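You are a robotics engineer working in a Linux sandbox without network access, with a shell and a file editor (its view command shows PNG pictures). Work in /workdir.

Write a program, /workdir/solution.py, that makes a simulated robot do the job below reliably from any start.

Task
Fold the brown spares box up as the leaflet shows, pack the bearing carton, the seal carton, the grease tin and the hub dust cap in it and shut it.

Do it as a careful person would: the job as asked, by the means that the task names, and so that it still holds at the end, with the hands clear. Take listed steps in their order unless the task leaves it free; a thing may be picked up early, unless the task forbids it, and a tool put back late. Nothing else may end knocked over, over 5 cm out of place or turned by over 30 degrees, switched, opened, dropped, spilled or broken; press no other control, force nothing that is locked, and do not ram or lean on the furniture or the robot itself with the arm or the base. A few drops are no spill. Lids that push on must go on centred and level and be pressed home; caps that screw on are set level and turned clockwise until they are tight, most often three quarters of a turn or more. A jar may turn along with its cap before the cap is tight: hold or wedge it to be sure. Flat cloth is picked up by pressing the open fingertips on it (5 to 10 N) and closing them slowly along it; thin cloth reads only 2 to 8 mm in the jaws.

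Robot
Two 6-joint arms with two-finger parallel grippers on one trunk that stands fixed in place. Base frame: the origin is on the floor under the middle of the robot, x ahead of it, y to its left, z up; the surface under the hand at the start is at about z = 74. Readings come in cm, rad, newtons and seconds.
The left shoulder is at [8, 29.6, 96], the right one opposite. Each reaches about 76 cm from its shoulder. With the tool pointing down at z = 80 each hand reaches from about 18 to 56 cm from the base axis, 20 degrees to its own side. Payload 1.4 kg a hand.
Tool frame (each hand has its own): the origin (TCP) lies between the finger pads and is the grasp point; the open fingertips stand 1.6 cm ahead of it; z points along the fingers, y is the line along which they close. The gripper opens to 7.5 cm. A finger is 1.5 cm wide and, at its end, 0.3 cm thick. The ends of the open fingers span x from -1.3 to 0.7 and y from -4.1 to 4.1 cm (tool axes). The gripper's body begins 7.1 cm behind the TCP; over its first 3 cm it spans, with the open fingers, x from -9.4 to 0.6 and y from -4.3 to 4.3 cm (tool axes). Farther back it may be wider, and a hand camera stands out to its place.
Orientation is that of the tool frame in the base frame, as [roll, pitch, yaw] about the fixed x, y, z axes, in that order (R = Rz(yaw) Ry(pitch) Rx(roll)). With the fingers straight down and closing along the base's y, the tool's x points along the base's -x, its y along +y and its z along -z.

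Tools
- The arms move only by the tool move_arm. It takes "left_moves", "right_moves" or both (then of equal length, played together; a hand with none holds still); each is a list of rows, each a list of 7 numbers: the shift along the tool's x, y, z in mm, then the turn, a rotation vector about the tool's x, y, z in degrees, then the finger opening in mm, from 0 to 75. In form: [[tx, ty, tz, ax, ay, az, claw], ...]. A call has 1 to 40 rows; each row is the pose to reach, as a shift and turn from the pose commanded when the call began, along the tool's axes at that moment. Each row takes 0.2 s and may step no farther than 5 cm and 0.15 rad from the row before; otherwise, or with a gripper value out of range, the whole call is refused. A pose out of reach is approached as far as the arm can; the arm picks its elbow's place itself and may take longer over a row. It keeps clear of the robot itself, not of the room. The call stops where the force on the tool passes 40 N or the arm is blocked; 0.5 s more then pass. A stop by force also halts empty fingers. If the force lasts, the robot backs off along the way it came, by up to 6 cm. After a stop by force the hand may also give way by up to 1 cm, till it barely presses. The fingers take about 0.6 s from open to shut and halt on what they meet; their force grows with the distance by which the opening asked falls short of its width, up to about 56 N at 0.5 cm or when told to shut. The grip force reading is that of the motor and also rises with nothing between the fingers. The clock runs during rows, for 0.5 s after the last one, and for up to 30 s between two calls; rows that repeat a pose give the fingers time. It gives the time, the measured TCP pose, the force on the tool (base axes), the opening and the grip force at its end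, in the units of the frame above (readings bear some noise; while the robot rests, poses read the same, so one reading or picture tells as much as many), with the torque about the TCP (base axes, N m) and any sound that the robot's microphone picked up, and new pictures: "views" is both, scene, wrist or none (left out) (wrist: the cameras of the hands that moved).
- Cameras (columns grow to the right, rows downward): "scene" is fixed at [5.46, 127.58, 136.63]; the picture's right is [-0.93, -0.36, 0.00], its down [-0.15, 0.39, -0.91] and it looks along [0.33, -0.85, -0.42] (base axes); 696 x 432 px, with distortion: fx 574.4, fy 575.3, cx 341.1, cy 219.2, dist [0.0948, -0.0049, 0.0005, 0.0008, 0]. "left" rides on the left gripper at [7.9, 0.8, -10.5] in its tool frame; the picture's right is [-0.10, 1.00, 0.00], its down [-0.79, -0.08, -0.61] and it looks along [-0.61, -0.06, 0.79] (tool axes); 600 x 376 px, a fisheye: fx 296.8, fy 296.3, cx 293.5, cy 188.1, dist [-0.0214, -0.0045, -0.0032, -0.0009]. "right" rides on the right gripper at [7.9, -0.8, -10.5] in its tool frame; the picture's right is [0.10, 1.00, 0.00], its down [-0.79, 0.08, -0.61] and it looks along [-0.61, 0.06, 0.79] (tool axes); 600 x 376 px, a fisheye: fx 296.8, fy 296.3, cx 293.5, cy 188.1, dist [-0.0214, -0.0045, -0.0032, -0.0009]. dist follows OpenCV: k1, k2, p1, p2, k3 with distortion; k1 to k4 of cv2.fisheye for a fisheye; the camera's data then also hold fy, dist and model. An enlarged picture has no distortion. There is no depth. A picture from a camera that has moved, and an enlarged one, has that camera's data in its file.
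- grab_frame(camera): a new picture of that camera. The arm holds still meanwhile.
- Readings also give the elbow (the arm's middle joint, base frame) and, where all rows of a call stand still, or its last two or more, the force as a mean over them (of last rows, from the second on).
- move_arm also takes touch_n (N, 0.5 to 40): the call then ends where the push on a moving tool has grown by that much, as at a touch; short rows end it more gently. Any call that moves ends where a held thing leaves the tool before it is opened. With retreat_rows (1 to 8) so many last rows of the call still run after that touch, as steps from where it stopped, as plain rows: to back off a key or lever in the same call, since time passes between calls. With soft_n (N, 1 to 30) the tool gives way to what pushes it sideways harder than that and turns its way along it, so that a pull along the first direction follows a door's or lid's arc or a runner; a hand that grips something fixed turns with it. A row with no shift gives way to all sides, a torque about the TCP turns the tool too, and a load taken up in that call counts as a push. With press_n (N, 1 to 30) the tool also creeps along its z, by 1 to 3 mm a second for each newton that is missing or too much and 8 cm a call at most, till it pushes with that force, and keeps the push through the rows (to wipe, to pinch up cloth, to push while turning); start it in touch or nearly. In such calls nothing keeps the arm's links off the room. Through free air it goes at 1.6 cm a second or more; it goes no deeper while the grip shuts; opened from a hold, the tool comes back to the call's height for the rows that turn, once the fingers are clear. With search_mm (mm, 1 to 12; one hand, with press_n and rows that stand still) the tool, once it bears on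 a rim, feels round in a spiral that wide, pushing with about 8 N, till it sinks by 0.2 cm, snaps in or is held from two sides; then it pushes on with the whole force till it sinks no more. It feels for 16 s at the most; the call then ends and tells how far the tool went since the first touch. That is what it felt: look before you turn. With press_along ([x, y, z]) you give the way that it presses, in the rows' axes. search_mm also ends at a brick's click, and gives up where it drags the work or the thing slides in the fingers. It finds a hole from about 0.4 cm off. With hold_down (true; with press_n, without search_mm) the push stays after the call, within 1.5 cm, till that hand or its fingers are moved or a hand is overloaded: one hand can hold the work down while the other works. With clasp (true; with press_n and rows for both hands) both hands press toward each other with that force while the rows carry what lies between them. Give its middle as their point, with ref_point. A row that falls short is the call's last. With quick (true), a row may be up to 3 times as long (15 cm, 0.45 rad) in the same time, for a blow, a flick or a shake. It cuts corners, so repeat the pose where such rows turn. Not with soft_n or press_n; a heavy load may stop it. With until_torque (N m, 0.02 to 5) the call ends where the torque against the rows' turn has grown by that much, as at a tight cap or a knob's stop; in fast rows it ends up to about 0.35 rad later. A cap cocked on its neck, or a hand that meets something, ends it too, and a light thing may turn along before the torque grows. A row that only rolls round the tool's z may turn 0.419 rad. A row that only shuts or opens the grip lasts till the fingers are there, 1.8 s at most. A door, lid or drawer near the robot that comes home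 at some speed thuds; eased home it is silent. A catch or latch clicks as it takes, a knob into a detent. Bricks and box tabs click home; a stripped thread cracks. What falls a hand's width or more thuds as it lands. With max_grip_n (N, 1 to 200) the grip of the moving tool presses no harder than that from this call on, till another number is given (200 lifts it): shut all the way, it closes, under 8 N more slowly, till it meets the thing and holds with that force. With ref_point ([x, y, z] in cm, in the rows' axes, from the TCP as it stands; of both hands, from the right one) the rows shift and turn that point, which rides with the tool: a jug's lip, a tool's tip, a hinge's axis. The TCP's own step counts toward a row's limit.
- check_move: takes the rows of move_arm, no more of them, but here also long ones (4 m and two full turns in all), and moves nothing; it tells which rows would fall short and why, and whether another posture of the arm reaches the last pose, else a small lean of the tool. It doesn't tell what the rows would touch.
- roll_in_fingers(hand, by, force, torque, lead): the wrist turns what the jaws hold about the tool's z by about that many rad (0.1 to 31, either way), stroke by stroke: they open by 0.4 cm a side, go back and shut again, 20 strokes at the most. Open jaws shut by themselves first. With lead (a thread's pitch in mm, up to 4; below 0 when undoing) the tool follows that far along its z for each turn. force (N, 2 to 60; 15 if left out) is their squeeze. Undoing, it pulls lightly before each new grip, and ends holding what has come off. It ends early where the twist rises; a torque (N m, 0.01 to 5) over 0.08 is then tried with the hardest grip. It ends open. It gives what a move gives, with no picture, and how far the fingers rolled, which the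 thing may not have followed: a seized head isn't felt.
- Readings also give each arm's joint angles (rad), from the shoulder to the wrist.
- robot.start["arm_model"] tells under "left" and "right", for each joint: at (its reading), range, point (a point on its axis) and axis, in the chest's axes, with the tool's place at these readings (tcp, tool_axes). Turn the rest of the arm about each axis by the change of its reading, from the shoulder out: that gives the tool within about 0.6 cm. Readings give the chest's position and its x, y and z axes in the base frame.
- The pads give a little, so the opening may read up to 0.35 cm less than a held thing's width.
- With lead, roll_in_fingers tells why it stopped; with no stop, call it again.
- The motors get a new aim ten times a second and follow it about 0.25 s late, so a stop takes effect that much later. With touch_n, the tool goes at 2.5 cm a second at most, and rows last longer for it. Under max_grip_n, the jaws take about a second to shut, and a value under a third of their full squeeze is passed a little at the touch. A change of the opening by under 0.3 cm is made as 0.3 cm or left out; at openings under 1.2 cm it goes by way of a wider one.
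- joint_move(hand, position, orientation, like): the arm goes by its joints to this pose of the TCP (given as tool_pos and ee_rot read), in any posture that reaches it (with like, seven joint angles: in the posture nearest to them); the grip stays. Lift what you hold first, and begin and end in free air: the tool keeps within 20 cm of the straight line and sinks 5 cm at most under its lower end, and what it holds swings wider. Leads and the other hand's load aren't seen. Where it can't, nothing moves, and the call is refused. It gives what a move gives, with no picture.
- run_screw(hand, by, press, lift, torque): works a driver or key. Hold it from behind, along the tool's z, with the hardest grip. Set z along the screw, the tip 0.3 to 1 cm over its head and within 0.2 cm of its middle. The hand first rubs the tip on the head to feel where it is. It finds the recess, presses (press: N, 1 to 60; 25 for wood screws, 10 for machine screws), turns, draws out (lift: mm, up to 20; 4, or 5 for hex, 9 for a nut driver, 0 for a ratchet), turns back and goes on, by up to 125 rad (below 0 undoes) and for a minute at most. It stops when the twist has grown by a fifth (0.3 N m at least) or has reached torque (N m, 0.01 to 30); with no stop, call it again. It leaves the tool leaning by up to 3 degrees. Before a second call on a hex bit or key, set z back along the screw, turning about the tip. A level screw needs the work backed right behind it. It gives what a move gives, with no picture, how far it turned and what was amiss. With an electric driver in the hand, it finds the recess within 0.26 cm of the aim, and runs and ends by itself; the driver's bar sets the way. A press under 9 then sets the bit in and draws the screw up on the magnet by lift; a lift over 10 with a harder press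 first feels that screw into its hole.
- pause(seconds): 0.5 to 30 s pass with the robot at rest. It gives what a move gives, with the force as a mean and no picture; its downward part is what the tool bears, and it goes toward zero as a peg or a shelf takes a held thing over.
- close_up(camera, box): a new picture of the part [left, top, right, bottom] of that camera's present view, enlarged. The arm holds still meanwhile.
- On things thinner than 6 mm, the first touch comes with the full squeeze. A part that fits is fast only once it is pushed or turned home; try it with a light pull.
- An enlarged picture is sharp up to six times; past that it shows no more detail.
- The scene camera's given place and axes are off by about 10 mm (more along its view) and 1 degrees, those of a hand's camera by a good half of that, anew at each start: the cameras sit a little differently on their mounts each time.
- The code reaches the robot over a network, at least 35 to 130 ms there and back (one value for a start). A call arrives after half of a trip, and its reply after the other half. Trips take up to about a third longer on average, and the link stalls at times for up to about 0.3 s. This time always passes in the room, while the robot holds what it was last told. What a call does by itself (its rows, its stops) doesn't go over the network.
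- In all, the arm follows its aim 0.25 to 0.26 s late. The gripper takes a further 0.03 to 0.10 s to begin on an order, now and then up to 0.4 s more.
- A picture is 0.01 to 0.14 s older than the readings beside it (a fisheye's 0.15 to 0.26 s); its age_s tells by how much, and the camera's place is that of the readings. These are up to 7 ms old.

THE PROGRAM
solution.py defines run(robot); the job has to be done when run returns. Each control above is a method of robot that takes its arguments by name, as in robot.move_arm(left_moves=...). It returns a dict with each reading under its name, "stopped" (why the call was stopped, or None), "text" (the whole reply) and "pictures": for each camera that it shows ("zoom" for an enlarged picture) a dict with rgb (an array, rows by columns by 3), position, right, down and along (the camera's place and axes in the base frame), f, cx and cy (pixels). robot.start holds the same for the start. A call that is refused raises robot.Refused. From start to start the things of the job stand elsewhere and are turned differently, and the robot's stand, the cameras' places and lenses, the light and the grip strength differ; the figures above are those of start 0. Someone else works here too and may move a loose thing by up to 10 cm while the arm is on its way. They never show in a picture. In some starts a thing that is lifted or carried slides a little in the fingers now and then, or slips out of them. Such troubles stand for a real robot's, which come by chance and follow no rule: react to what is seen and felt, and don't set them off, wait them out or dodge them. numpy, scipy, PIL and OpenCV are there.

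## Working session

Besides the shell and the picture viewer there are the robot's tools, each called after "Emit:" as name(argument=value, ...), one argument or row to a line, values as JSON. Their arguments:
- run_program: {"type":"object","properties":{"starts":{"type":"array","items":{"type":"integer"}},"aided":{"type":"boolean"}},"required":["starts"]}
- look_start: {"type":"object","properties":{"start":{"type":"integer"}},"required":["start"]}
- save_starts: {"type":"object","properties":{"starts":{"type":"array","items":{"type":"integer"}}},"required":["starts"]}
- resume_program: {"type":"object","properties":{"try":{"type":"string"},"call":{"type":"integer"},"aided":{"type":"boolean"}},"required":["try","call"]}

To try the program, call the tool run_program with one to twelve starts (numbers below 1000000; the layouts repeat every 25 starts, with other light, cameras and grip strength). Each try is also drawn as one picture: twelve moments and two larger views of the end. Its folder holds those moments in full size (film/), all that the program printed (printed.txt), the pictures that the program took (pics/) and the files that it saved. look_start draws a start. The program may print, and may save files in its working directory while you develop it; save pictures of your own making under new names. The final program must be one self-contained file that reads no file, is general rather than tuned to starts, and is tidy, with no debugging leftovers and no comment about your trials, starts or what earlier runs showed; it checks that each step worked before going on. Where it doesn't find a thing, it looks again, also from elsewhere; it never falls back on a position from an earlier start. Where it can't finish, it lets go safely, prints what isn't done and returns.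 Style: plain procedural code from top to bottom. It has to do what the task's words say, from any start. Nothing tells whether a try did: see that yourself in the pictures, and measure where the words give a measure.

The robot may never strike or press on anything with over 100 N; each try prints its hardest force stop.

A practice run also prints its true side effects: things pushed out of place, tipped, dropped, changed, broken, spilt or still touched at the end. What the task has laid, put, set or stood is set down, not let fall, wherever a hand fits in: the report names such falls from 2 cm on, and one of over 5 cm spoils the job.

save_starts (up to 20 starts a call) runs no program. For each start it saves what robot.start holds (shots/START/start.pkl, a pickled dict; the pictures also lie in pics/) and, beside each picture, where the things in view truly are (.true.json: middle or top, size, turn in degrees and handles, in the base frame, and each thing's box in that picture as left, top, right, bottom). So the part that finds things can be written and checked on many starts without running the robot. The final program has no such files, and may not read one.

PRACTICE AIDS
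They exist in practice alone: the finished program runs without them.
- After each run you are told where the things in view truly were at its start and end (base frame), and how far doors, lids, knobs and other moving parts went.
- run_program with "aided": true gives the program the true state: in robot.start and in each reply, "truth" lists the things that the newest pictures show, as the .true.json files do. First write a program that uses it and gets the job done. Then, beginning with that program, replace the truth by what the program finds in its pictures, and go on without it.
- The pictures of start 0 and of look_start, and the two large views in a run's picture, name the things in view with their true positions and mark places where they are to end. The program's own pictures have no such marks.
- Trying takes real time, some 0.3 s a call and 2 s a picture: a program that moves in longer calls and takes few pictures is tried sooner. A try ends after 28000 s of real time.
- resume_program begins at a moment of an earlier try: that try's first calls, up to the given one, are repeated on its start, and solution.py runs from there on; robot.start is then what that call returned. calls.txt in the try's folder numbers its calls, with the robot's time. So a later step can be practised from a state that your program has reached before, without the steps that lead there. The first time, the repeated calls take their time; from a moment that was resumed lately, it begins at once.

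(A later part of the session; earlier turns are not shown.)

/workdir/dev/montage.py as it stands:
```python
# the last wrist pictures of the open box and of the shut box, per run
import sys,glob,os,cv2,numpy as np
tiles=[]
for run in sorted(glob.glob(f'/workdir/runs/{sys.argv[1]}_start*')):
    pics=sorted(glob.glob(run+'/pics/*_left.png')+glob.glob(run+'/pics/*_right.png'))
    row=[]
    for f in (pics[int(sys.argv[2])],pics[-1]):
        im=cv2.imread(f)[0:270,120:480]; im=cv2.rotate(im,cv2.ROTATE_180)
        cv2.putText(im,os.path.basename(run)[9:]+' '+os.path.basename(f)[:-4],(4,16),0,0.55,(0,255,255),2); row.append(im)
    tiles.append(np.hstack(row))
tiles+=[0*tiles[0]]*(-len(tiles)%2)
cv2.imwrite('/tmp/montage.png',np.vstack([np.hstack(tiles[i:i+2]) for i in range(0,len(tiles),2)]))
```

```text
truly, at the end (base frame, cm): brown spares box middle [39.6, 2.1, 74.1], turned -157.0 degrees; brown spares box inside top [39.6, 2.0, 74.3], turned -157.0 degrees; brown spares box wall top middle [36.1, 10.2, 79.5], turned to 88.2 degrees (shut 90.0, open 0.0); brown spares box front wall middle [35.9, 10.5, 76.8], turned to 89.5 degrees (shut 90.0, open 0.0); brown spares box left front ear middle [41.3, 12.5, 76.8], turned to 89.6 degrees (shut 90.0, open 0.0); brown spares box inner wall middle [36.2, 9.9, 76.9], turned to 91.2 degrees (shut 90.0, open 0.0); brown spares box lid flap middle [36.4, 9.5, 77.3], turned to 87.3 degrees (shut 90.0, open 0.0); brown spares box right back ear middle [37.8, -8.3, 76.8], turned to 89.5 degrees (shut 90.0, open 0.0); brown spares box back wall middle [43.3, -6.4, 76.8], turned to 87.6 degrees (shut 90.0, open 0.0); brown spares box right lid wing middle [32.2, -1.5, 77.4], turned to 91.5 degrees (shut 90.0, open 0.0);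 brown spares box right side middle [31.6, -1.3, 76.8], turned to 89.3 degrees (shut 90.0, open 0.0); brown spares box lid middle [39.9, 1.5, 79.5], turned to 92.3 degrees (shut 90.0, open 0.0); brown spares box left lid wing middle [47.2, 5.0, 77.4], turned to 92.0 degrees (shut 90.0, open 0.0); brown spares box left side middle [47.5, 5.5, 76.8], turned to 90.0 degrees (shut 90.0, open 0.0)
truly, parts that move: brown spares box right front ear turns from 90 (shut) to 0 (open) degrees: -0 at the start, -36.7 to 152.7 on the way, 89.6 at the end; brown spares box right side turns from 90 (shut) to 0 (open) degrees: 0 at the start, 0 to 150.3 on the way, 89.3 at the end; brown spares box front wall turns from 90 (shut) to 0 (open) degrees: -0 at the start, -0.4 to 90.6 on the way, 89.5 at the end; brown spares box wall top turns from 90 (shut) to 0 (open) degrees: -0 at the start, -2.2 to 89.7 on the way, 88.2 at the end; brown spares box inner wall turns from 90 (shut) to 0 (open) degrees: -0 at the start, -0 to 125.5 on the way, 91.2 at the end; brown spares box right back ear turns from 90 (shut) to 0 (open) degrees: 0 at the start, -37.1 to 160.5 on the way, 89.5 at the end; brown spares box left front ear turns from 90 (shut) to 0 (open) degrees: -0 at the start, -39.3 to 151.1 on the way, 89.6 at the end; brown spares box back wall turns from 90 (shut) to 0 (open) degrees: -0 at the start, -1.2 to 90.5 on the way, 87.6 at the end
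The box is folded, packed and shut.

start 7014: the program ran to its end; ended at 1348 s after 536 calls; force stops 0; side effects: none; picture: runs/075_start7014/film.png
truly, at the start (base frame, cm): brown spares box middle [49.3, 4.9, 74.1], turned -163.0 degrees; bearing carton middle [60.5, 36.4, 75.0], turned -17.0 degrees; brown spares box inside top [49.3, 4.7, 74.3], turned -163.0 degrees; seal carton middle [43.4, 43.4, 74.9], turned 151.0 degrees; grease tin middle [34.1, -12.6, 75.1], turned 62.0 degrees; hub dust cap middle [33.9, -22.9, 75.1], turned 167.0 degrees; brown spares box right front ear middle [35.0, 12.9, 74.1], turned to -0.0 degrees (shut 90.0, open 0.0); brown spares box inner wall middle [44.1, 21.9, 74.1], turned to -0.0 degrees (shut 90.0, open 0.0); brown spares box wall top middle [45.0, 19.1, 74.1], turned to -0.0 degrees (shut 90.0, open 0.0); brown spares box front wall middle [45.8, 16.2, 74.1], turned to -0.0 degrees (shut 90.0, open 0.0); brown spares box right side middle [38.4, 1.6, 74.1], turned to 0.0 degrees (shut 90.0, open 0.0); brown spares box right back ear middle [41.9, -9.6, 74.1], turned to 0.0 degrees (shut 90.0, open 0.0); brown spares box left front ear middle [56.7, 19.4, 74.1], turned to -0.0 degrees (shut 90.0, open 0.0); brown spares box right lid wing middle [46.2, -20.6, 74.1], turned to 0.0 degrees (shut 90.0, open 0.0); brown spares box back wall middle [52.7, -6.4, 74.1], turned to -0.0 degrees (shut 90.0, open 0.0); brown spares box left side middle [60.1, 8.2, 74.1], turned to 0.0 degrees (shut 90.0, open 0.0)
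truly, at the end (base frame, cm): brown spares box middle [39.2, 2.0, 74.1], turned -156.0 degrees; brown spares box inside top [39.3, 1.8, 74.3], turned -156.0 degrees; brown spares box wall top middle [35.6, 10.1, 79.5], turned to 87.4 degrees (shut 90.0, open 0.0); brown spares box front wall middle [35.5, 10.4, 76.8], turned to 89.5 degrees (shut 90.0, open 0.0); brown spares box left front ear middle [40.9, 12.4, 76.8], turned to 89.6 degrees (shut 90.0, open 0.0); brown spares box inner wall middle [35.8, 9.8, 76.9], turned to 91.9 degrees (shut 90.0, open 0.0); brown spares box lid flap middle [36.0, 9.3, 77.3], turned to 87.3 degrees (shut 90.0, open 0.0); brown spares box right back ear middle [37.5, -8.4, 76.8], turned to 89.6 degrees (shut 90.0, open 0.0); brown spares box back wall middle [42.9, -6.5, 76.8], turned to 87.6 degrees (shut 90.0, open 0.0); brown spares box right lid wing middle [31.8, -1.6, 77.4], turned to 89.4 degrees (shut 90.0, open 0.0); brown spares box right side middle [31.2, -1.5, 76.8], turned to 89.3 degrees (shut 90.0, open 0.0); brown spares box lid middle [39.5, 1.3, 79.5], turned to 92.3 degrees (shut 90.0, open 0.0); brown spares box left lid wing middle [46.8, 4.9, 77.4], turned to 91.4 degrees (shut 90.0, open 0.0); brown spares box left side middle [47.1, 5.5, 76.8], turned to 89.9 degrees (shut 90.0, open 0.0)
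truly, parts that move: brown spares box right front ear turns from 90 (shut) to 0 (open) degrees: -0 at the start, -35 to 152.4 on the way, 89.6 at the end; brown spares box inner wall turns from 90 (shut) to 0 (open) degrees: -0 at the start, -0 to 130.3 on the way, 91.9 at the end; brown spares box wall top turns from 90 (shut) to 0 (open) degrees: -0 at the start, -2.2 to 89.4 on the way, 87.4 at the end; brown spares box front wall turns from 90 (shut) to 0 (open) degrees: -0 at the start, -0.4 to 90.6 on the way, 89.5 at the end; brown spares box right side turns from 90 (shut) to 0 (open) degrees: 0 at the start, 0 to 150.1 on the way, 89.3 at the end; brown spares box right back ear turns from 90 (shut) to 0 (open) degrees: 0 at the start, -35.5 to 161.4 on the way, 89.6 at the end; brown spares box left front ear turns from 90 (shut) to 0 (open) degrees: -0 at the start, -40.8 to 151.4 on the way, 89.6 at the end; brown spares box right lid wing turns from 90 (shut) to 0 (open) degrees: 0 at the start, 0 to 151.8 on the way, 89.4 at the end
The box is folded, packed and shut.

start 7016: the program ran to its end; ended at 1298 s after 538 calls; force stops 0; side effects: none; picture: runs/075_start7016/film.png
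truly, at the start (base frame, cm): brown spares box middle [45.1, 5.7, 74.1], turned 168.0 degrees; bearing carton middle [59.0, 42.8, 75.0], turned -142.0 degrees; brown spares box inside top [45.1, 5.5, 74.3], turned 168.0 degrees; seal carton middle [34.6, 37.8, 74.9], turned -157.0 degrees; grease tin middle [63.8, -28.0, 75.1], turned -157.0 degrees; hub dust cap middle [38.4, -38.4, 75.1], turned 161.0 degrees; brown spares box right lid wing middle [30.1, -15.0, 74.1], turned to 0.0 degrees (shut 90.0, open 0.0); brown spares box right back ear middle [31.6, -3.4, 74.1], turned to 0.0 degrees (shut 90.0, open 0.0); brown spares box lid middle [40.2, -16.9, 74.1], turned to 0.0 degrees (shut 90.0, open 0.0); brown spares box right front ear middle [36.6, 19.6, 74.1], turned to -0.0 degrees (shut 90.0, open 0.0); brown spares box back wall middle [42.6, -5.9, 74.1], turned to -0.0 degrees (shut 90.0, open 0.0); brown spares box right side middle [34.0, 8.1, 74.1], turned to 0.0 degrees (shut 90.0, open 0.0); brown spares box lid flap middle [37.9, -27.5, 74.1], turned to 0.0 degrees (shut 90.0, open 0.0); brown spares box front wall middle [47.6, 17.3, 74.1], turned to -0.0 degrees (shut 90.0, open 0.0); brown spares box wall top middle [48.3, 20.2, 74.1], turned to -0.0 degrees (shut 90.0, open 0.0); brown spares box inner wall middle [48.9, 23.0, 74.1], turned to -0.0 degrees (shut 90.0, open 0.0)
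truly, at the end (base frame, cm): brown spares box middle [38.3, 1.8, 74.1], turned -157.0 degrees; bearing carton middle [39.4, 6.6, 75.3], turned 112.0 degrees; brown spares box inside top [38.4, 1.7, 74.3], turned -157.0 degrees; brown spares box wall top middle [34.9, 10.0, 79.5], turned to 87.8 degrees (shut 90.0, open 0.0); brown spares box front wall middle [34.8, 10.3, 76.8], turned to 89.5 degrees (shut 90.0, open 0.0); brown spares box left front ear middle [40.2, 12.2, 76.8], turned to 89.6 degrees (shut 90.0, open 0.0); brown spares box inner wall middle [35.1, 9.6, 76.9], turned to 91.5 degrees (shut 90.0, open 0.0); brown spares box lid flap middle [35.2, 9.2, 77.3], turned to 87.3 degrees (shut 90.0, open 0.0); brown spares box right back ear middle [36.5, -8.6, 76.8], turned to 89.6 degrees (shut 90.0, open 0.0); brown spares box back wall middle [41.9, -6.7, 76.8], turned to 87.6 degrees (shut 90.0, open 0.0); brown spares box lid middle [38.6, 1.2, 79.5], turned to 92.3 degrees (shut 90.0, open 0.0); brown spares box right lid wing middle [30.9, -1.7, 77.4], turned to 90.2 degrees (shut 90.0, open 0.0); brown spares box right side middle [30.3, -1.5, 76.8], turned to 89.3 degrees (shut 90.0, open 0.0); brown spares box left lid wing middle [46.0, 4.6, 77.4], turned to 91.7 degrees (shut 90.0, open 0.0); brown spares box left side middle [46.3, 5.2, 76.8], turned to 90.2 degrees (shut 90.0, open 0.0)
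truly, parts that move: brown spares box right lid wing turns from 90 (shut) to 0 (open) degrees: 0 at the start, 0 to 153.6 on the way, 90.2 at the end; brown spares box right back ear turns from 90 (shut) to 0 (open) degrees: 0 at the start, -27.8 to 161.4 on the way, 89.6 at the end; brown spares box lid turns from 90 (shut) to 0 (open) degrees: 0 at the start, -0.7 to 92.3 on the way, 92.3 at the end; brown spares box right front ear turns from 90 (shut) to 0 (open) degrees: -0 at the start, -27.8 to 152.3 on the way, 89.6 at the end; brown spares box back wall turns from 90 (shut) to 0 (open) degrees: -0 at the start, -1.4 to 90.6 on the way, 87.6 at the end; brown spares box right side turns from 90 (shut) to 0 (open) degrees: 0 at the start, 0 to 147.9 on the way, 89.3 at the end; brown spares box lid flap turns from 90 (shut) to 0 (open) degrees: 0 at the start, -14.7 to 109.2 on the way, 87.3 at the end; brown spares box front wall turns from 90 (shut) to 0 (open) degrees: -0 at the start, -0.5 to 90.6 on the way, 89.5 at the end
The box is folded, packed and shut.

start 7018: the program ran to its end; ended at 1339 s after 544 calls; force stops 0; side effects: none; picture: runs/075_start7018/film.png
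truly, at the start (base frame, cm): brown spares box middle [43.2, 3.3, 74.1], turned -156.0 degrees; bearing carton middle [46.3, 28.2, 75.0], turned -147.0 degrees; brown spares box inside top [43.3, 3.1, 74.3], turned -156.0 degrees; seal carton middle [27.5, 27.8, 74.9], turned 154.0 degrees; grease tin middle [67.8, -38.0, 75.1], turned -42.0 degrees; hub dust cap middle [40.0, -37.7, 75.1], turned 105.0 degrees; brown spares box right front ear middle [28.1, 9.3, 74.1], turned to -0.0 degrees (shut 90.0, open 0.0); brown spares box right back ear middle [37.8, -12.1, 74.1], turned to 0.0 degrees (shut 90.0, open 0.0); brown spares box wall top middle [37.2, 16.8, 74.1], turned to -0.0 degrees (shut 90.0, open 0.0); brown spares box front wall middle [38.4, 14.0, 74.1], turned to -0.0 degrees (shut 90.0, open 0.0); brown spares box inner wall middle [35.9, 19.4, 74.1], turned to -0.0 degrees (shut 90.0, open 0.0); brown spares box right side middle [32.9, -1.4, 74.1], turned to 0.0 degrees (shut 90.0, open 0.0); brown spares box right lid wing middle [43.5, -22.4, 74.1], turned to 0.0 degrees (shut 90.0, open 0.0); brown spares box back wall middle [48.1, -7.5, 74.1], turned to -0.0 degrees (shut 90.0, open 0.0); brown spares box left front ear middle [48.7, 18.6, 74.1], turned to -0.0 degrees (shut 90.0, open 0.0); brown spares box lid middle [52.8, -17.8, 74.1], turned to 0.0 degrees (shut 90.0, open 0.0)
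truly, at the end (base frame, cm): brown spares box middle [38.9, 1.6, 74.1], turned -156.0 degrees; brown spares box inside top [39.0, 1.5, 74.3], turned -156.0 degrees; brown spares box wall top middle [35.2, 9.7, 79.5], turned to 87.2 degrees (shut 90.0, open 0.0); brown spares box left front ear middle [40.4, 12.1, 76.8], turned to 89.6 degrees (shut 90.0, open 0.0); brown spares box front wall middle [35.1, 10.0, 76.8], turned to 89.5 degrees (shut 90.0, open 0.0); brown spares box inner wall middle [35.4, 9.3, 76.9], turned to 92.1 degrees (shut 90.0, open 0.0); brown spares box lid flap middle [35.6, 8.9, 77.3], turned to 87.3 degrees (shut 90.0, open 0.0); brown spares box right back ear middle [37.3, -8.8, 76.8], turned to 89.6 degrees (shut 90.0, open 0.0); brown spares box back wall middle [42.7, -6.8, 76.8], turned to 87.6 degrees (shut 90.0, open 0.0); brown spares box right lid wing middle [31.6, -2.1, 77.4], turned to 89.9 degrees (shut 90.0, open 0.0); brown spares box right side middle [31.0, -2.0, 76.8], turned to 89.3 degrees (shut 90.0, open 0.0); brown spares box lid middle [39.2, 1.0, 79.5], turned to 92.3 degrees (shut 90.0, open 0.0); brown spares box left lid wing middle [46.4, 4.7, 77.4], turned to 92.1 degrees (shut 90.0, open 0.0); brown spares box left side middle [46.8, 5.2, 76.8], turned to 89.4 degrees (shut 90.0, open 0.0)
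truly, parts that move: brown spares box right front ear turns from 90 (shut) to 0 (open) degrees: -0 at the start, -34.1 to 152.1 on the way, 89.6 at the end; brown spares box right back ear turns from 90 (shut) to 0 (open) degrees: 0 at the start, -34.5 to 160.4 on the way, 89.6 at the end; brown spares box wall top turns from 90 (shut) to 0 (open) degrees: -0 at the start, -2.4 to 89.7 on the way, 87.2 at the end; brown spares box front wall turns from 90 (shut) to 0 (open) degrees: -0 at the start, -0.4 to 90.6 on the way, 89.5 at the end; brown spares box inner wall turns from 90 (shut) to 0 (open) degrees: -0 at the start, -0 to 131.2 on the way, 92.1 at the end; brown spares box right side turns from 90 (shut) to 0 (open) degrees: 0 at the start, 0 to 149.7 on the way, 89.3 at the end; brown spares box right lid wing turns from 90 (shut) to 0 (open) degrees: 0 at the start, 0 to 152.7 on the way, 89.9 at the end; brown spares box back wall turns from 90 (shut) to 0 (open) degrees: -0 at the start, -1.1 to 90.5 on the way, 87.6 at the end
The box is folded, packed and shut.

start 7020: the program ran to its end; ended at 1358 s after 552 calls; force stops 1, the hardest at 40 N; side effects: none; picture: runs/075_start7020/film.png
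truly, at the start (base frame, cm): brown spares box middle [50.2, 10.2, 74.1], turned -169.0 degrees; bearing carton middle [26.2, 35.9, 75.0], turned -70.0 degrees; brown spares box inside top [50.2, 10.0, 74.3], turned -169.0 degrees; seal carton middle [55.9, 52.3, 74.9], turned -156.0 degrees; grease tin middle [24.4, -17.2, 75.1], turned 16.0 degrees; hub dust cap middle [46.5, -36.7, 75.1], turned -132.0 degrees; brown spares box right front ear middle [36.8, 19.6, 74.1], turned to -0.0 degrees (shut 90.0, open 0.0); brown spares box wall top middle [47.4, 24.7, 74.1], turned to -0.0 degrees (shut 90.0, open 0.0); brown spares box front wall middle [47.9, 21.8, 74.1], turned to -0.0 degrees (shut 90.0, open 0.0); brown spares box right side middle [39.0, 8.0, 74.1], turned to 0.0 degrees (shut 90.0, open 0.0); brown spares box inner wall middle [46.8, 27.6, 74.1], turned to -0.0 degrees (shut 90.0, open 0.0); brown spares box right back ear middle [41.3, -3.5, 74.1], turned to 0.0 degrees (shut 90.0, open 0.0); brown spares box right lid wing middle [44.5, -14.8, 74.1], turned to 0.0 degrees (shut 90.0, open 0.0); brown spares box left front ear middle [59.0, 23.8, 74.1], turned to -0.0 degrees (shut 90.0, open 0.0); brown spares box back wall middle [52.4, -1.4, 74.1], turned to -0.0 degrees (shut 90.0, open 0.0); brown spares box lid middle [54.5, -12.5, 74.1], turned to 0.0 degrees (shut 90.0, open 0.0)
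truly, at the end (base frame, cm): brown spares box middle [40.2, 2.3, 74.1], turned -159.0 degrees; brown spares box inside top [40.2, 2.1, 74.3], turned -159.0 degrees; seal carton middle [35.1, 4.9, 75.2], turned 111.0 degrees; brown spares box wall top middle [37.0, 10.5, 79.5], turned to 87.6 degrees (shut 90.0, open 0.0); brown spares box front wall middle [36.9, 10.8, 76.8], turned to 89.5 degrees (shut 90.0, open 0.0); brown spares box left front ear middle [42.3, 12.6, 76.8], turned to 89.6 degrees (shut 90.0, open 0.0); brown spares box inner wall middle [37.1, 10.2, 76.9], turned to 91.8 degrees (shut 90.0, open 0.0); brown spares box lid flap middle [37.3, 9.8, 77.3], turned to 87.3 degrees (shut 90.0, open 0.0); brown spares box right back ear middle [38.0, -8.0, 76.8], turned to 89.5 degrees (shut 90.0, open 0.0); brown spares box back wall middle [43.5, -6.4, 76.8], turned to 87.6 degrees (shut 90.0, open 0.0); brown spares box lid middle [40.4, 1.6, 79.5], turned to 92.3 degrees (shut 90.0, open 0.0); brown spares box right lid wing middle [32.7, -1.0, 77.4], turned to 91.1 degrees (shut 90.0, open 0.0); brown spares box right side middle [32.1, -0.9, 76.8], turned to 89.3 degrees (shut 90.0, open 0.0); brown spares box left side middle [48.2, 5.4, 76.8], turned to 89.9 degrees (shut 90.0, open 0.0)
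truly, parts that move: brown spares box right front ear turns from 90 (shut) to 0 (open) degrees: -0 at the start, -35.2 to 152.5 on the way, 89.6 at the end; brown spares box wall top turns from 90 (shut) to 0 (open) degrees: -0 at the start, -2.3 to 89.5 on the way, 87.6 at the end; brown spares box front wall turns from 90 (shut) to 0 (open) degrees: -0 at the start, -0.3 to 90.6 on the way, 89.5 at the end; brown spares box right side turns from 90 (shut) to 0 (open) degrees: 0 at the start, 0 to 150.1 on the way, 89.3 at the end; brown spares box inner wall turns from 90 (shut) to 0 (open) degrees: -0 at the start, -0.3 to 129.2 on the way, 91.8 at the end; brown spares box right back ear turns from 90 (shut) to 0 (open) degrees: 0 at the start, -35.6 to 160.8 on the way, 89.5 at the end; brown spares box right lid wing turns from 90 (shut) to 0 (open) degrees: 0 at the start, 0 to 155.4 on the way, 91.1 at the end; brown spares box left front ear turns from 90 (shut) to 0 (open) degrees: -0 at the start, -45.3 to 150.6 on the way, 89.6 at the end
Trying again: a move was cut short: stopped in row 6 (right hand): the force on the tool passed its limit at 40 N (the readings are from after the stop); the commanded pose is now the measured one.
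The box is folded, packed and shut.

start 7021: the program ran to its end; ended at 1448 s after 610 calls; force stops 0; side effects: none; picture: runs/075_start7021/film.png
truly, at the start (base frame, cm): brown spares box middle [46.0, 12.7, 74.1], turned 158.0 degrees; bearing carton middle [55.0, 39.4, 75.0], turned 68.0 degrees; brown spares box inside top [45.9, 12.5, 74.3], turned 158.0 degrees; seal carton middle [64.7, 49.1, 74.9], turned -56.0 degrees; grease tin middle [56.0, -25.4, 75.1], turned -9.0 degrees; hub dust cap middle [45.0, -25.7, 75.1], turned 14.0 degrees; brown spares box lid middle [37.2, -8.7, 74.1], turned to 0.0 degrees (shut 90.0, open 0.0); brown spares box right lid wing middle [27.5, -5.1, 74.1], turned to 0.0 degrees (shut 90.0, open 0.0); brown spares box right front ear middle [40.0, 27.9, 74.1], turned to -0.0 degrees (shut 90.0, open 0.0); brown spares box right side middle [35.5, 17.0, 74.1], turned to 0.0 degrees (shut 90.0, open 0.0); brown spares box lid flap middle [33.1, -18.7, 74.1], turned to 0.0 degrees (shut 90.0, open 0.0); brown spares box back wall middle [41.5, 1.8, 74.1], turned to -0.0 degrees (shut 90.0, open 0.0); brown spares box right back ear middle [31.0, 6.1, 74.1], turned to 0.0 degrees (shut 90.0, open 0.0); brown spares box left lid wing middle [46.5, -12.9, 74.1], turned to 0.0 degrees (shut 90.0, open 0.0); brown spares box front wall middle [50.5, 23.6, 74.1], turned to -0.0 degrees (shut 90.0, open 0.0); brown spares box wall top middle [51.6, 26.4, 74.1], turned to -0.0 degrees (shut 90.0, open 0.0)
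truly, at the end (base frame, cm): brown spares box middle [39.3, 2.7, 74.1], turned -156.0 degrees; bearing carton middle [40.1, 8.1, 75.3], turned 26.0 degrees; brown spares box inside top [39.3, 2.6, 74.3], turned -156.0 degrees; seal carton middle [33.6, 5.2, 75.2], turned -155.0 degrees; brown spares box wall top middle [35.6, 10.8, 79.5], turned to 88.1 degrees (shut 90.0, open 0.0); brown spares box left front ear middle [40.8, 13.1, 76.8], turned to 89.6 degrees (shut 90.0, open 0.0); brown spares box front wall middle [35.5, 11.1, 76.8], turned to 89.5 degrees (shut 90.0, open 0.0); brown spares box inner wall middle [35.8, 10.5, 76.9], turned to 91.4 degrees (shut 90.0, open 0.0); brown spares box lid flap middle [36.0, 10.1, 77.2], turned to 87.1 degrees (shut 90.0, open 0.0); brown spares box right front ear middle [30.4, 8.4, 76.8], turned to 89.6 degrees (shut 90.0, open 0.0); brown spares box right back ear middle [37.7, -7.7, 76.8], turned to 89.5 degrees (shut 90.0, open 0.0); brown spares box back wall middle [43.1, -5.7, 76.8], turned to 87.6 degrees (shut 90.0, open 0.0); brown spares box lid middle [39.6, 2.1, 79.4], turned to 92.4 degrees (shut 90.0, open 0.0); brown spares box right lid wing middle [31.9, -1.0, 77.4], turned to 89.3 degrees (shut 90.0, open 0.0); brown spares box left lid wing middle [46.8, 5.7, 77.4], turned to 91.9 degrees (shut 90.0, open 0.0); brown spares box left side middle [47.1, 6.3, 76.8], turned to 90.1 degrees (shut 90.0, open 0.0)
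truly, parts that move: brown spares box lid turns from 90 (shut) to 0 (open) degrees: 0 at the start, -1.1 to 92.4 on the way, 92.4 at the end; brown spares box right lid wing turns from 90 (shut) to 0 (open) degrees: 0 at the start, 0 to 151.8 on the way, 89.3 at the end; brown spares box right front ear turns from 90 (shut) to 0 (open) degrees: -0 at the start, -36.9 to 152.1 on the way, 89.6 at the end; brown spares box right side turns from 90 (shut) to 0 (open) degrees: 0 at the start, 0 to 150.2 on the way, 89.3 at the end; brown spares box lid flap turns from 90 (shut) to 0 (open) degrees: 0 at the start, -15.7 to 104.7 on the way, 87.1 at the end; brown spares box back wall turns from 90 (shut) to 0 (open) degrees: -0 at the start, -1.4 to 90.5 on the way, 87.6 at the end; brown spares box right back ear turns from 90 (shut) to 0 (open) degrees: 0 at the start, -37.3 to 161.6 on the way, 89.5 at the end; brown spares box left lid wing turns from 90 (shut) to 0 (open) degrees: 0 at the start, 0 to 156.7 on the way, 91.9 at the end
Trying again: the hub dust cap slipped out of the fingers.
Trying again: the hub dust cap slipped out of the fingers.
The box is folded, packed and shut.

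start 7023: the program ran to its end; ended at 1366 s after 541 calls; force stops 0; side effects: none; picture: runs/075_start7023/film.png
truly, at the start (base frame, cm): brown spares box middle [50.1, 9.3, 74.1], turned -177.0 degrees; bearing carton middle [28.0, 41.0, 75.0], turned 28.0 degrees; brown spares box inside top [50.1, 9.1, 74.3], turned -177.0 degrees; seal carton middle [41.9, 36.5, 74.9], turned 35.0 degrees; grease tin middle [34.8, -26.1, 75.1], turned 42.0 degrees; hub dust cap middle [27.2, -9.1, 75.1], turned -24.0 degrees; brown spares box right front ear middle [38.2, 20.5, 74.1], turned to -0.0 degrees (shut 90.0, open 0.0); brown spares box inner wall middle [49.2, 27.0, 74.1], turned to -0.0 degrees (shut 90.0, open 0.0); brown spares box wall top middle [49.4, 24.1, 74.1], turned to -0.0 degrees (shut 90.0, open 0.0); brown spares box right back ear middle [39.4, -3.0, 74.1], turned to 0.0 degrees (shut 90.0, open 0.0); brown spares box front wall middle [49.5, 21.1, 74.1], turned to -0.0 degrees (shut 90.0, open 0.0); brown spares box right lid wing middle [40.9, -14.6, 74.1], turned to 0.0 degrees (shut 90.0, open 0.0); brown spares box right side middle [38.8, 8.8, 74.1], turned to 0.0 degrees (shut 90.0, open 0.0); brown spares box left front ear middle [60.8, 21.6, 74.1], turned to -0.0 degrees (shut 90.0, open 0.0); brown spares box back wall middle [50.6, -2.5, 74.1], turned to -0.0 degrees (shut 90.0, open 0.0); brown spares box lid middle [51.2, -13.8, 74.1], turned to 0.0 degrees (shut 90.0, open 0.0)
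truly, at the end (base frame, cm): brown spares box middle [39.1, 1.9, 74.1], turned -157.0 degrees; brown spares box inside top [39.1, 1.8, 74.3], turned -157.0 degrees; brown spares box wall top middle [35.6, 10.1, 79.5], turned to 88.2 degrees (shut 90.0, open 0.0); brown spares box front wall middle [35.4, 10.4, 76.8], turned to 89.5 degrees (shut 90.0, open 0.0); brown spares box left front ear middle [40.8, 12.3, 76.8], turned to 89.6 degrees (shut 90.0, open 0.0); brown spares box inner wall middle [35.7, 9.7, 76.9], turned to 91.1 degrees (shut 90.0, open 0.0); brown spares box lid flap middle [35.9, 9.3, 77.2], turned to 87.6 degrees (shut 90.0, open 0.0); brown spares box right back ear middle [37.3, -8.4, 76.8], turned to 89.8 degrees (shut 90.0, open 0.0); brown spares box back wall middle [42.7, -6.6, 76.8], turned to 87.9 degrees (shut 90.0, open 0.0); brown spares box lid middle [39.3, 1.3, 79.4], turned to 92.1 degrees (shut 90.0, open 0.0); brown spares box right lid wing middle [31.7, -1.6, 77.4], turned to 91.0 degrees (shut 90.0, open 0.0); brown spares box right side middle [31.1, -1.5, 76.8], turned to 89.3 degrees (shut 90.0, open 0.0); brown spares box left lid wing middle [46.7, 4.9, 77.4], turned to 91.7 degrees (shut 90.0, open 0.0); brown spares box left side middle [47.0, 5.4, 76.8], turned to 89.3 degrees (shut 90.0, open 0.0)
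truly, parts that move: brown spares box right front ear turns from 90 (shut) to 0 (open) degrees: -0 at the start, -39.1 to 152.3 on the way, 89.6 at the end; brown spares box inner wall turns from 90 (shut) to 0 (open) degrees: -0 at the start, -0 to 131 on the way, 91.1 at the end; brown spares box wall top turns from 90 (shut) to 0 (open) degrees: -0 at the start, -2.3 to 90.5 on the way, 88.2 at the end; brown spares box right back ear turns from 90 (shut) to 0 (open) degrees: 0 at the start, -39.5 to 161.4 on the way, 89.8 at the end; brown spares box front wall turns from 90 (shut) to 0 (open) degrees: -0 at the start, -0.4 to 90.6 on the way, 89.5 at the end; brown spares box right lid wing turns from 90 (shut) to 0 (open) degrees: 0 at the start, 0 to 155.1 on the way, 91 at the end; brown spares box right side turns from 90 (shut) to 0 (open) degrees: 0 at the start, 0 to 150.8 on the way, 89.3 at the end; brown spares box left front ear turns from 90 (shut) to 0 (open) degrees: -0 at the start, -39.9 to 151.8 on the way, 89.6 at the end
The box is folded, packed and shut.
```

```bash
cd /workdir; ls runs/075_start7002; wc -l runs/075_start7002/calls.txt; sed -n 150,200p runs/075_start7002/calls.txt | cut -c1-260
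```

```text
calls.txt
film
film.png
pics
printed.txt
solution.py
273 runs/075_start7002/calls.txt
150 314.8 s move_arm
151 314.9 s grab_frame
152 316.8 s move_arm
153 316.8 s grab_frame
154 320.9 s move_arm
155 321.8 s move_arm
156 324.0 s move_arm
157 324.8 s joint_move
158 328.4 s move_arm
159 333.8 s move_arm
160 333.9 s grab_frame
161 334.0 s grab_frame
162 339.1 s move_arm
163 342.9 s move_arm
164 342.9 s grab_frame
165 346.9 s move_arm
166 347.1 s grab_frame
167 350.3 s move_arm
168 350.4 s grab_frame
169 353.6 s move_arm
170 353.7 s grab_frame
171 356.1 s move_arm
172 358.5 s move_arm
173 358.6 s grab_frame
174 362.6 s move_arm
175 362.7 s grab_frame
176 365.9 s move_arm
177 366.0 s grab_frame
178 369.2 s move_arm
179 369.3 s grab_frame
180 372.0 s move_arm
181 376.1 s move_arm
182 376.1 s grab_frame
183 378.0 s move_arm
184 378.1 s grab_frame
185 382.2 s move_arm
186 383.0 s move_arm
187 385.2 s move_arm
188 386.0 s joint_move
189 389.6 s move_arm
190 395.0 s move_arm
191 395.1 s grab_frame
192 395.2 s grab_frame
193 400.3 s move_arm
194 404.1 s move_arm
195 404.2 s grab_frame
196 408.1 s move_arm
197 408.2 s grab_frame
198 411.4 s move_arm
199 411.5 s grab_frame
200 414.7 s move_arm
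```

View /workdir/runs/075_start7002/film.png

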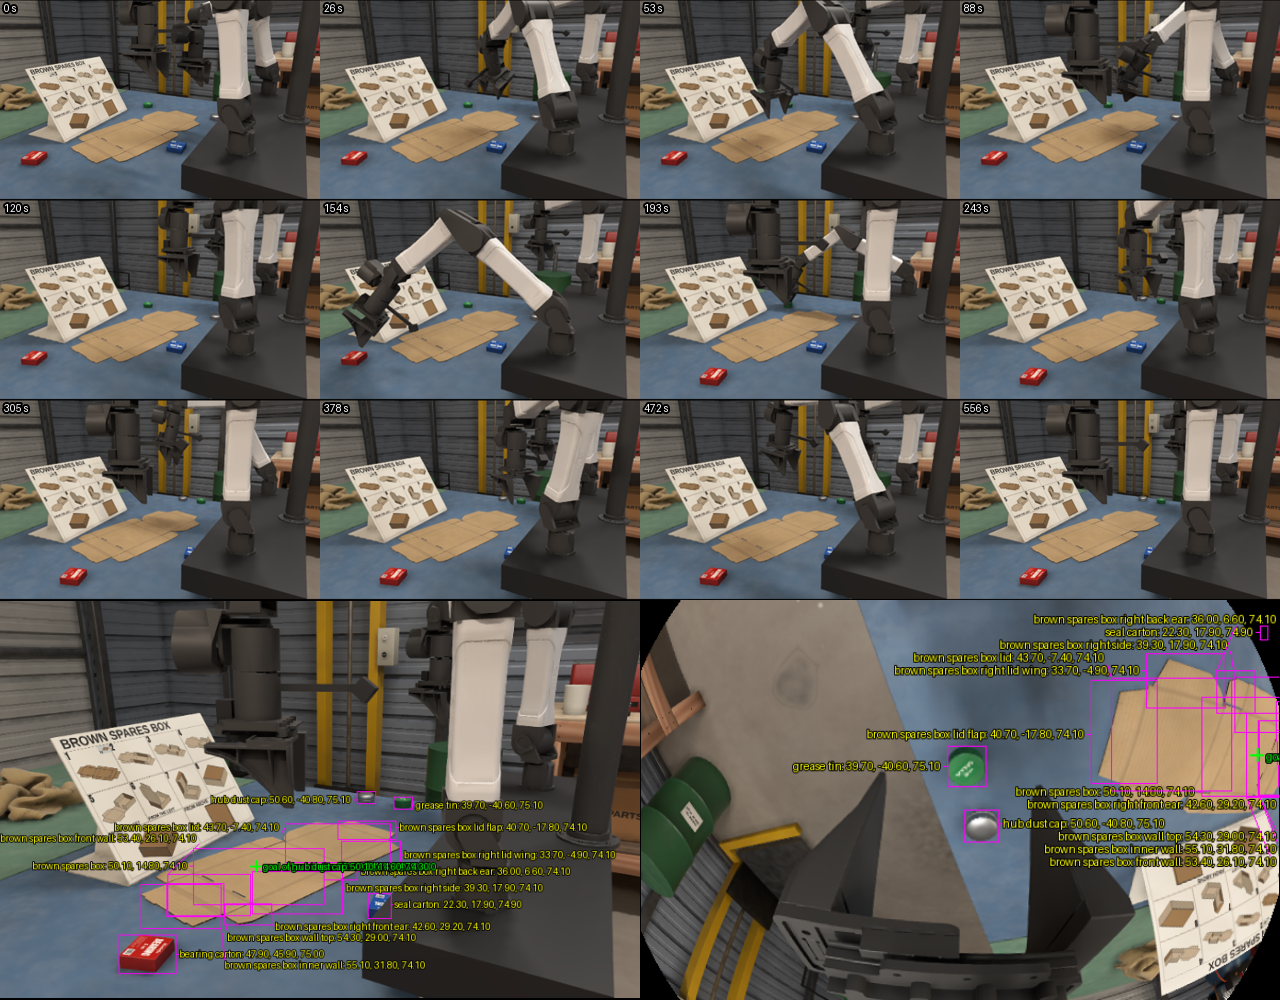

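```bash
cd /workdir && cmp solution.py dev/good_final_074.py && wc -l solution.py src/*.py && python3 dev/montage.py 075 -4 && ls -la /tmp/montage.png
```

```text
  1844 solution.py
   449 src/a_arm.py
   364 src/b_see.py
   279 src/c_find.py
   475 src/d_fold.py
   300 src/e_run.py
  3711 total
-rw-r--r-- 1 agent agent 3323211 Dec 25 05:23 /tmp/montage.png
```

```bash
cd /workdir && cat src/e_run.py
```

```text
# ---------------------------------------------------------------- carrying the parts

def part_grip(place, heading, lean):
    """Pose of jaws round a part that lies on the table, the fingers leaning toward a heading."""
    return backed(pose([place[0], place[1], TABLE + 0.85 + 0.005 * lean], about(Z, heading) @ about(Y, -lean) @ DOWN), 1.1)


def grip_room(hand, tool, dots):
    """How well a grip suits an arm, the way in and out and the room for the open fingers counted."""
    fingers = finger_balls(7.2)
    spare = min(np.min(cdist(carry(backed(tool, back), fingers[:, :3]), dots).min(1) - fingers[:, 3]) for back in (0, 2, 4))
    return min(3, 4 * (spare + 0.5), *(room(hand, near, dots) for near in (tool, raised(tool, 3), backed(tool, 7))))


def best_grip(name):
    """The margin, heading and lean of the best grip on a part."""
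    part = PARTS[name]
    hand, place, dots = part["hand"], part["place"], obstacles(name)
    dots = np.vstack([dots[0], dots[(np.linalg.norm(dots[:, :2] - place[:2], axis=1) < 30) & (dots[:, 2] > TABLE + 0.5)]])
    home, grips = bearing(hand, place), []
    faces = place[2] + np.arange(0, 360, 90) if part["square"] else home + np.arange(-90, 91, 30)
    for face, askew, lean in product(faces, (0, 10, -10, 18, -18) if part["square"] else (0,), (12, 20, 30, 40, 48)):
        aside = abs(wrap(face + askew - home))
        if aside < 100:
            margin = grip_room(hand, part_grip(place, face + askew, lean), dots)
            grips.append((margin - 0.03 * lean - 0.1 * abs(askew) - 0.005 * aside, margin, face + askew, lean))
    return max(grips)[1:]


def pull_in(name):
    """Press on a part that is too far to grip and slide it toward the shoulder."""
    part, dots = PARTS[name], obstacles()
    hand, top = part["hand"], np.r_[part["place"][:2], TABLE + part["height"]]
    inward = -about(Z, bearing(hand, top)) @ X
    poses = [hand_pose(hand, top + 0.5 * inward, lean, 0, roll) for lean in (40, 48, 58, 68) for roll in (0, 90, -90)]
    tool = max(poses, key=lambda tool: min(2, room(hand, tool, dots), room(hand, raised(tool, 3), dots)))
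    end = pose(10 * inward) @ tool
    swing(hand, raised(tool, 3), 0)
    go({hand: [tool, (tool, 0, -5 * Z), (tool, 0, 2 * inward - 5 * Z), end, (end, 0, 0 * Z), raised(end, 4)]}, speed=5)
    part["place"][:2] += 8 * inward[:2]


def take(name):
    """Go to a part, looking again when the fingers are just above it, and grip it. Gives the grip's lean."""
    part = PARTS[name]
    hand = part["hand"]
    to_rest(OTHER[hand])
    for _ in range(5):
        find_part(name)
        margin, heading, lean = best_grip(name)
        print(f"  grip {name} {margin:.1f} {wrap(heading - bearing(hand, part['place'])):.0f} {lean}")  # dev
        if margin < 0 and span(hand, part["place"]) > 55:
            pull_in(name)
            continue
        if margin < -2:
            raise Failed(f"there is no room to grip the {name}")
        grip, above = part_grip(part["place"], heading, lean), 3.2 / np.cos(np.radians(lean))
        swing(hand, backed(grip, 8))
        go({hand: [backed(grip, above)]}, speed=6, rest=2)
        if sight_part(name, False):
            grip = part_grip(part["place"], heading, lean)
            go({hand: [backed(grip, above - 0.5), grip]}, speed=6, rest=1)
            go({hand: [(grip, 0)]}, speed=30, rest=4, max_grip_n=20)
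            if holds(name):
                return lean
            go({hand: [(grip, 75)]}, speed=30, rest=2)
        go({hand: [backed(grip, 8)]})
    raise Failed(f"the {name} could not be gripped")


def holds(name):
    return -0.5 < opening(PARTS[name]["hand"]) - PARTS[name]["width"] < 1.0


def set_down(name, tool):
    hand = PARTS[name]["hand"]
    go({hand: [raised(tool, 1)]}, speed=6)
    go({hand: [(tool, 0, -3 * Z), tool, tool, (tool, 0, 0 * Z)]}, speed=3, rest=1)
    held = holds(name)
    go({hand: [(tool, min(10 * PARTS[name]["width"] + 8, 75))]}, speed=30, rest=2, may_stop=True)
    go({hand: [raised(tool, 8 if span(hand, tool[:3, 3]) < 55 else 4)]})
    ARM[hand]["load"] = np.zeros((0, 4))
    if not held:
        raise Failed(f"the {name} slipped out of the fingers")


def carry_part(name, goal, height):
    """Carry a gripped part at a height to a pose and set it down; if the way is barred, put it back."""
    part, hand = PARTS[name], PARTS[name]["hand"]
    grip = ARM[hand]["aim"]
    corners = carry(inverse(grip), part_corners(name, part["place"])[::1 if part["square"] else 3])
    ARM[hand]["load"], STATE["taking"] = np.c_[corners, np.full(len(corners), 0.3)], name
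    lifted = raised(grip, height if span(hand, part["place"]) < 55 else 3)
    try:
        go({hand: [lifted]})
        swing(hand, raised(goal, height), rest=2)
        if holds(name) and height > 5:
            check_box(hand)
    except Failed:
        if holds(name):
            swing(hand, lifted)
            set_down(name, grip)
        raise
    finally:
        STATE["taking"] = None
    if not holds(name):
        raise Failed(f"the {name} slipped out of the fingers")
    set_down(name, goal)
    moved = goal @ inverse(grip) @ on_table(*part["place"])
    part["place"] = np.array([moved[0, 3], moved[1, 3], np.degrees(np.arctan2(moved[1, 0], moved[0, 0]))])


def park(name):
    """Set a part down beside the robot, out of the way of the folding and within easy reach."""
    part, hand, swept = PARTS[name], PARTS[name]["hand"], swept_ground()
    to_rest(OTHER[hand])
    find_part(name)
    if swept.query(part["place"][:2])[0] > 7 and span(hand, part["place"]) < 52:
        return
    lean = take(name)
    others = [other["place"][:2] for other in PARTS.values() if other is not part]
    dots, spots = box_dots(), []
    for spot in product(range(24, 60), SIDE[hand] * np.arange(32, 60)):
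        spare = min(swept.query(spot)[0] - 5, 1.5 * (STATE["busy"].query(spot)[0] - 3), cdist([spot], others).min() - 8,
                    0.5 * (54 - span(hand, spot)), room(hand, part_grip(spot, bearing(hand, spot), lean), dots[::20]), 4)
        spots.append((spare - 0.02 * np.linalg.norm(spot - part["place"][:2]), spot))
    spot = max(spots)[1]
    print("  park", name, np.round(max(spots)[0], 1), np.array(spot))  # dev
    carry_part(name, part_grip(spot, bearing(hand, spot), lean), 3.5)


def pack(name):
    """Set a part down in its quarter of the floor: the front hand fills the front row, the other the back row."""
    part, hand = PARTS[name], PARTS[name]["hand"]
    try:
        lean = take(name)
    except Failed:
        if part["missed"] or not is_inside(part["place"]):
            raise
        back_off()
        part["packed"] = on_floor(part["place"])  # it has slipped into the box, and there it may stay
        return
    in_front = hand == BOX["hands"][0]
    column = sum(other["hand"] == hand and "packed" in other for other in PARTS.values())
    spot, way = np.array([7 * column - 3.5, -3.8 if in_front else 3.4]), from_box(Y if in_front else -X)
    goal = part_grip(carry(box_frame(), [*spot, 0]), np.degrees(np.arctan2(way[1], way[0])), lean)
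    below = [other["height"] for other in PARTS.values() if "packed" in other and np.linalg.norm(other["packed"] - spot) < 5.3]
    carry_part(name, raised(goal, 0.3 + max(below, default=0)), 7.5)
    if not sight_part(name, False):
        find_part(name)
    if not is_inside(part["place"]):
        raise Failed(f"the {name} is not in the box")
    part["packed"] = spot


def move_part(name, step):
    """Do a step with a part; after a mishap find the box and the parts again and start the step anew."""
    for _ in range(5):
        try:
            return step(name)
        except Failed as failure:
            print(f"Trying again: {failure}.")
            back_off()
            look()
            survey()
    raise Failed(f"the {name} could not be moved")


# ---------------------------------------------------------------- the steps of the leaflet

EARS = ("near back ear", "near front ear", "far front ear", "far back ear")
LID_ROW = ("back wall", "lid", "lid flap")


def stand_up(name, station):
    """Fold a side wall or a lid wing upright. Like each step below, it does one thing and tells whether all was done already."""
    if BOX["angles"][name] > 82:
        return True
    if not is_at(station):
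        slide_to(station)
    elif lift(name):
        crease(name)


def lift_inner_wall():
    """Lift the inner wall's edge while the ears are not yet in the hand's way."""
    if is_at(FOR_FRONT):
        return lift("inner wall")
    slide_to(FOR_FRONT)


def fold_ears():
    names = [name for name in EARS if BOX["angles"][name] < 55]
    if not names:
        return True
    if not is_at(FOR_FRONT):
        slide_to(FOR_FRONT)
    elif names == [EARS[-1]]:
        turn_ears(names, BOX["hands"][1])
    else:
        turn_ears([name for name in names if name != EARS[-1]], BOX["hands"][0])


def fold_front():
    if BOX["angles"]["front wall"] > 82 and BOX["angles"]["wall top"] > 70:
        BOX["angles"].update(LATCHED)
        return True
    if not is_at(FOR_FRONT):
        slide_to(FOR_FRONT)
    elif BOX["angles"]["front wall"] > 25:
        roll_over()
    elif lift("inner wall"):
        raise_front()


def fold_back():
    back, lid, flap = (BOX["angles"][name] for name in LID_ROW)
    if back > 12 and back + lid + flap > 75:
        return True
    if not is_at(FOR_LID):
        slide_to(FOR_LID)
    elif lift("lid flap"):
        raise_lid()


def shut():
    back, lid = BOX["angles"]["back wall"], BOX["angles"]["lid"]
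    if back > 80 and back + lid > 175:
        return True
    if back > 70 and back + lid > 162:  # the flap is in, but not yet home
        press_lid()
    elif STATE.pop("lid tried", False):  # a wing may have caught on a side wall that leans in
        for name in SIDES:
            slide_to(FOR_LID, [name])
    elif not is_at(FOR_LID):
        slide_to(FOR_LID)
    else:
        shut_lid()
        STATE["lid tried"] = True


def work(what, panels, step, *arguments):
    """Go on with a step, looking at the box and the panels after each move, until it is seen to be done."""
    for _ in range(12):
        try:
            if step(*arguments):
                return
            look(*panels)
        except Failed as failure:
            print(f"Trying again: {failure}.")
            STATE["out of reach"] = "reach" in str(failure)
            back_off()
            look(*panels)
    raise Failed(f"{what} could not be done")


def fold_box():
    calibrate()
    survey()
    for name in sorted(PARTS, key=lambda name: -abs(PARTS[name]["place"][1])):
        move_part(name, park)
    look()
    for side in ("near", "far"):
        work(f"the {side} side wall", (f"{side} side", f"{side} front ear", f"{side} back ear"), stand_up, f"{side} side", FOR_SIDES)
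    work("lifting the inner wall", ("inner wall",), lift_inner_wall)
    work("the ears", EARS, fold_ears)
    work("the front wall", ("front wall", "inner wall"), fold_front)
    for name in ("far lid wing", "near lid wing"):
        work(f"the {name}", (name,), stand_up, name, FOR_WINGS)
    work("the back wall", LID_ROW, fold_back)


def pack_parts():
    for name in sorted(PARTS, key=lambda name: BOX["hands"].index(PARTS[name]["hand"])):
        move_part(name, pack)


def shut_box():
    look(*LID_ROW)
    work("shutting the lid", LID_ROW, shut)


def run(robot):
    start_arms(robot)
    to_do = {"folding the box": fold_box, "packing the parts": pack_parts, "shutting the box": shut_box}
    try:
        for what in list(to_do):
            to_do[what]()
            del to_do[what]
        print("The box is folded, packed and shut.")
    except Exception as failure:
        print(f"Not done: {', '.join(to_do)}, because {failure}.")
        back_off()
    for hand in HANDS:
        try:
            to_rest(hand)
        except Failed as failure:
            print(f"The {hand} hand stays where it is: {failure}.")
```

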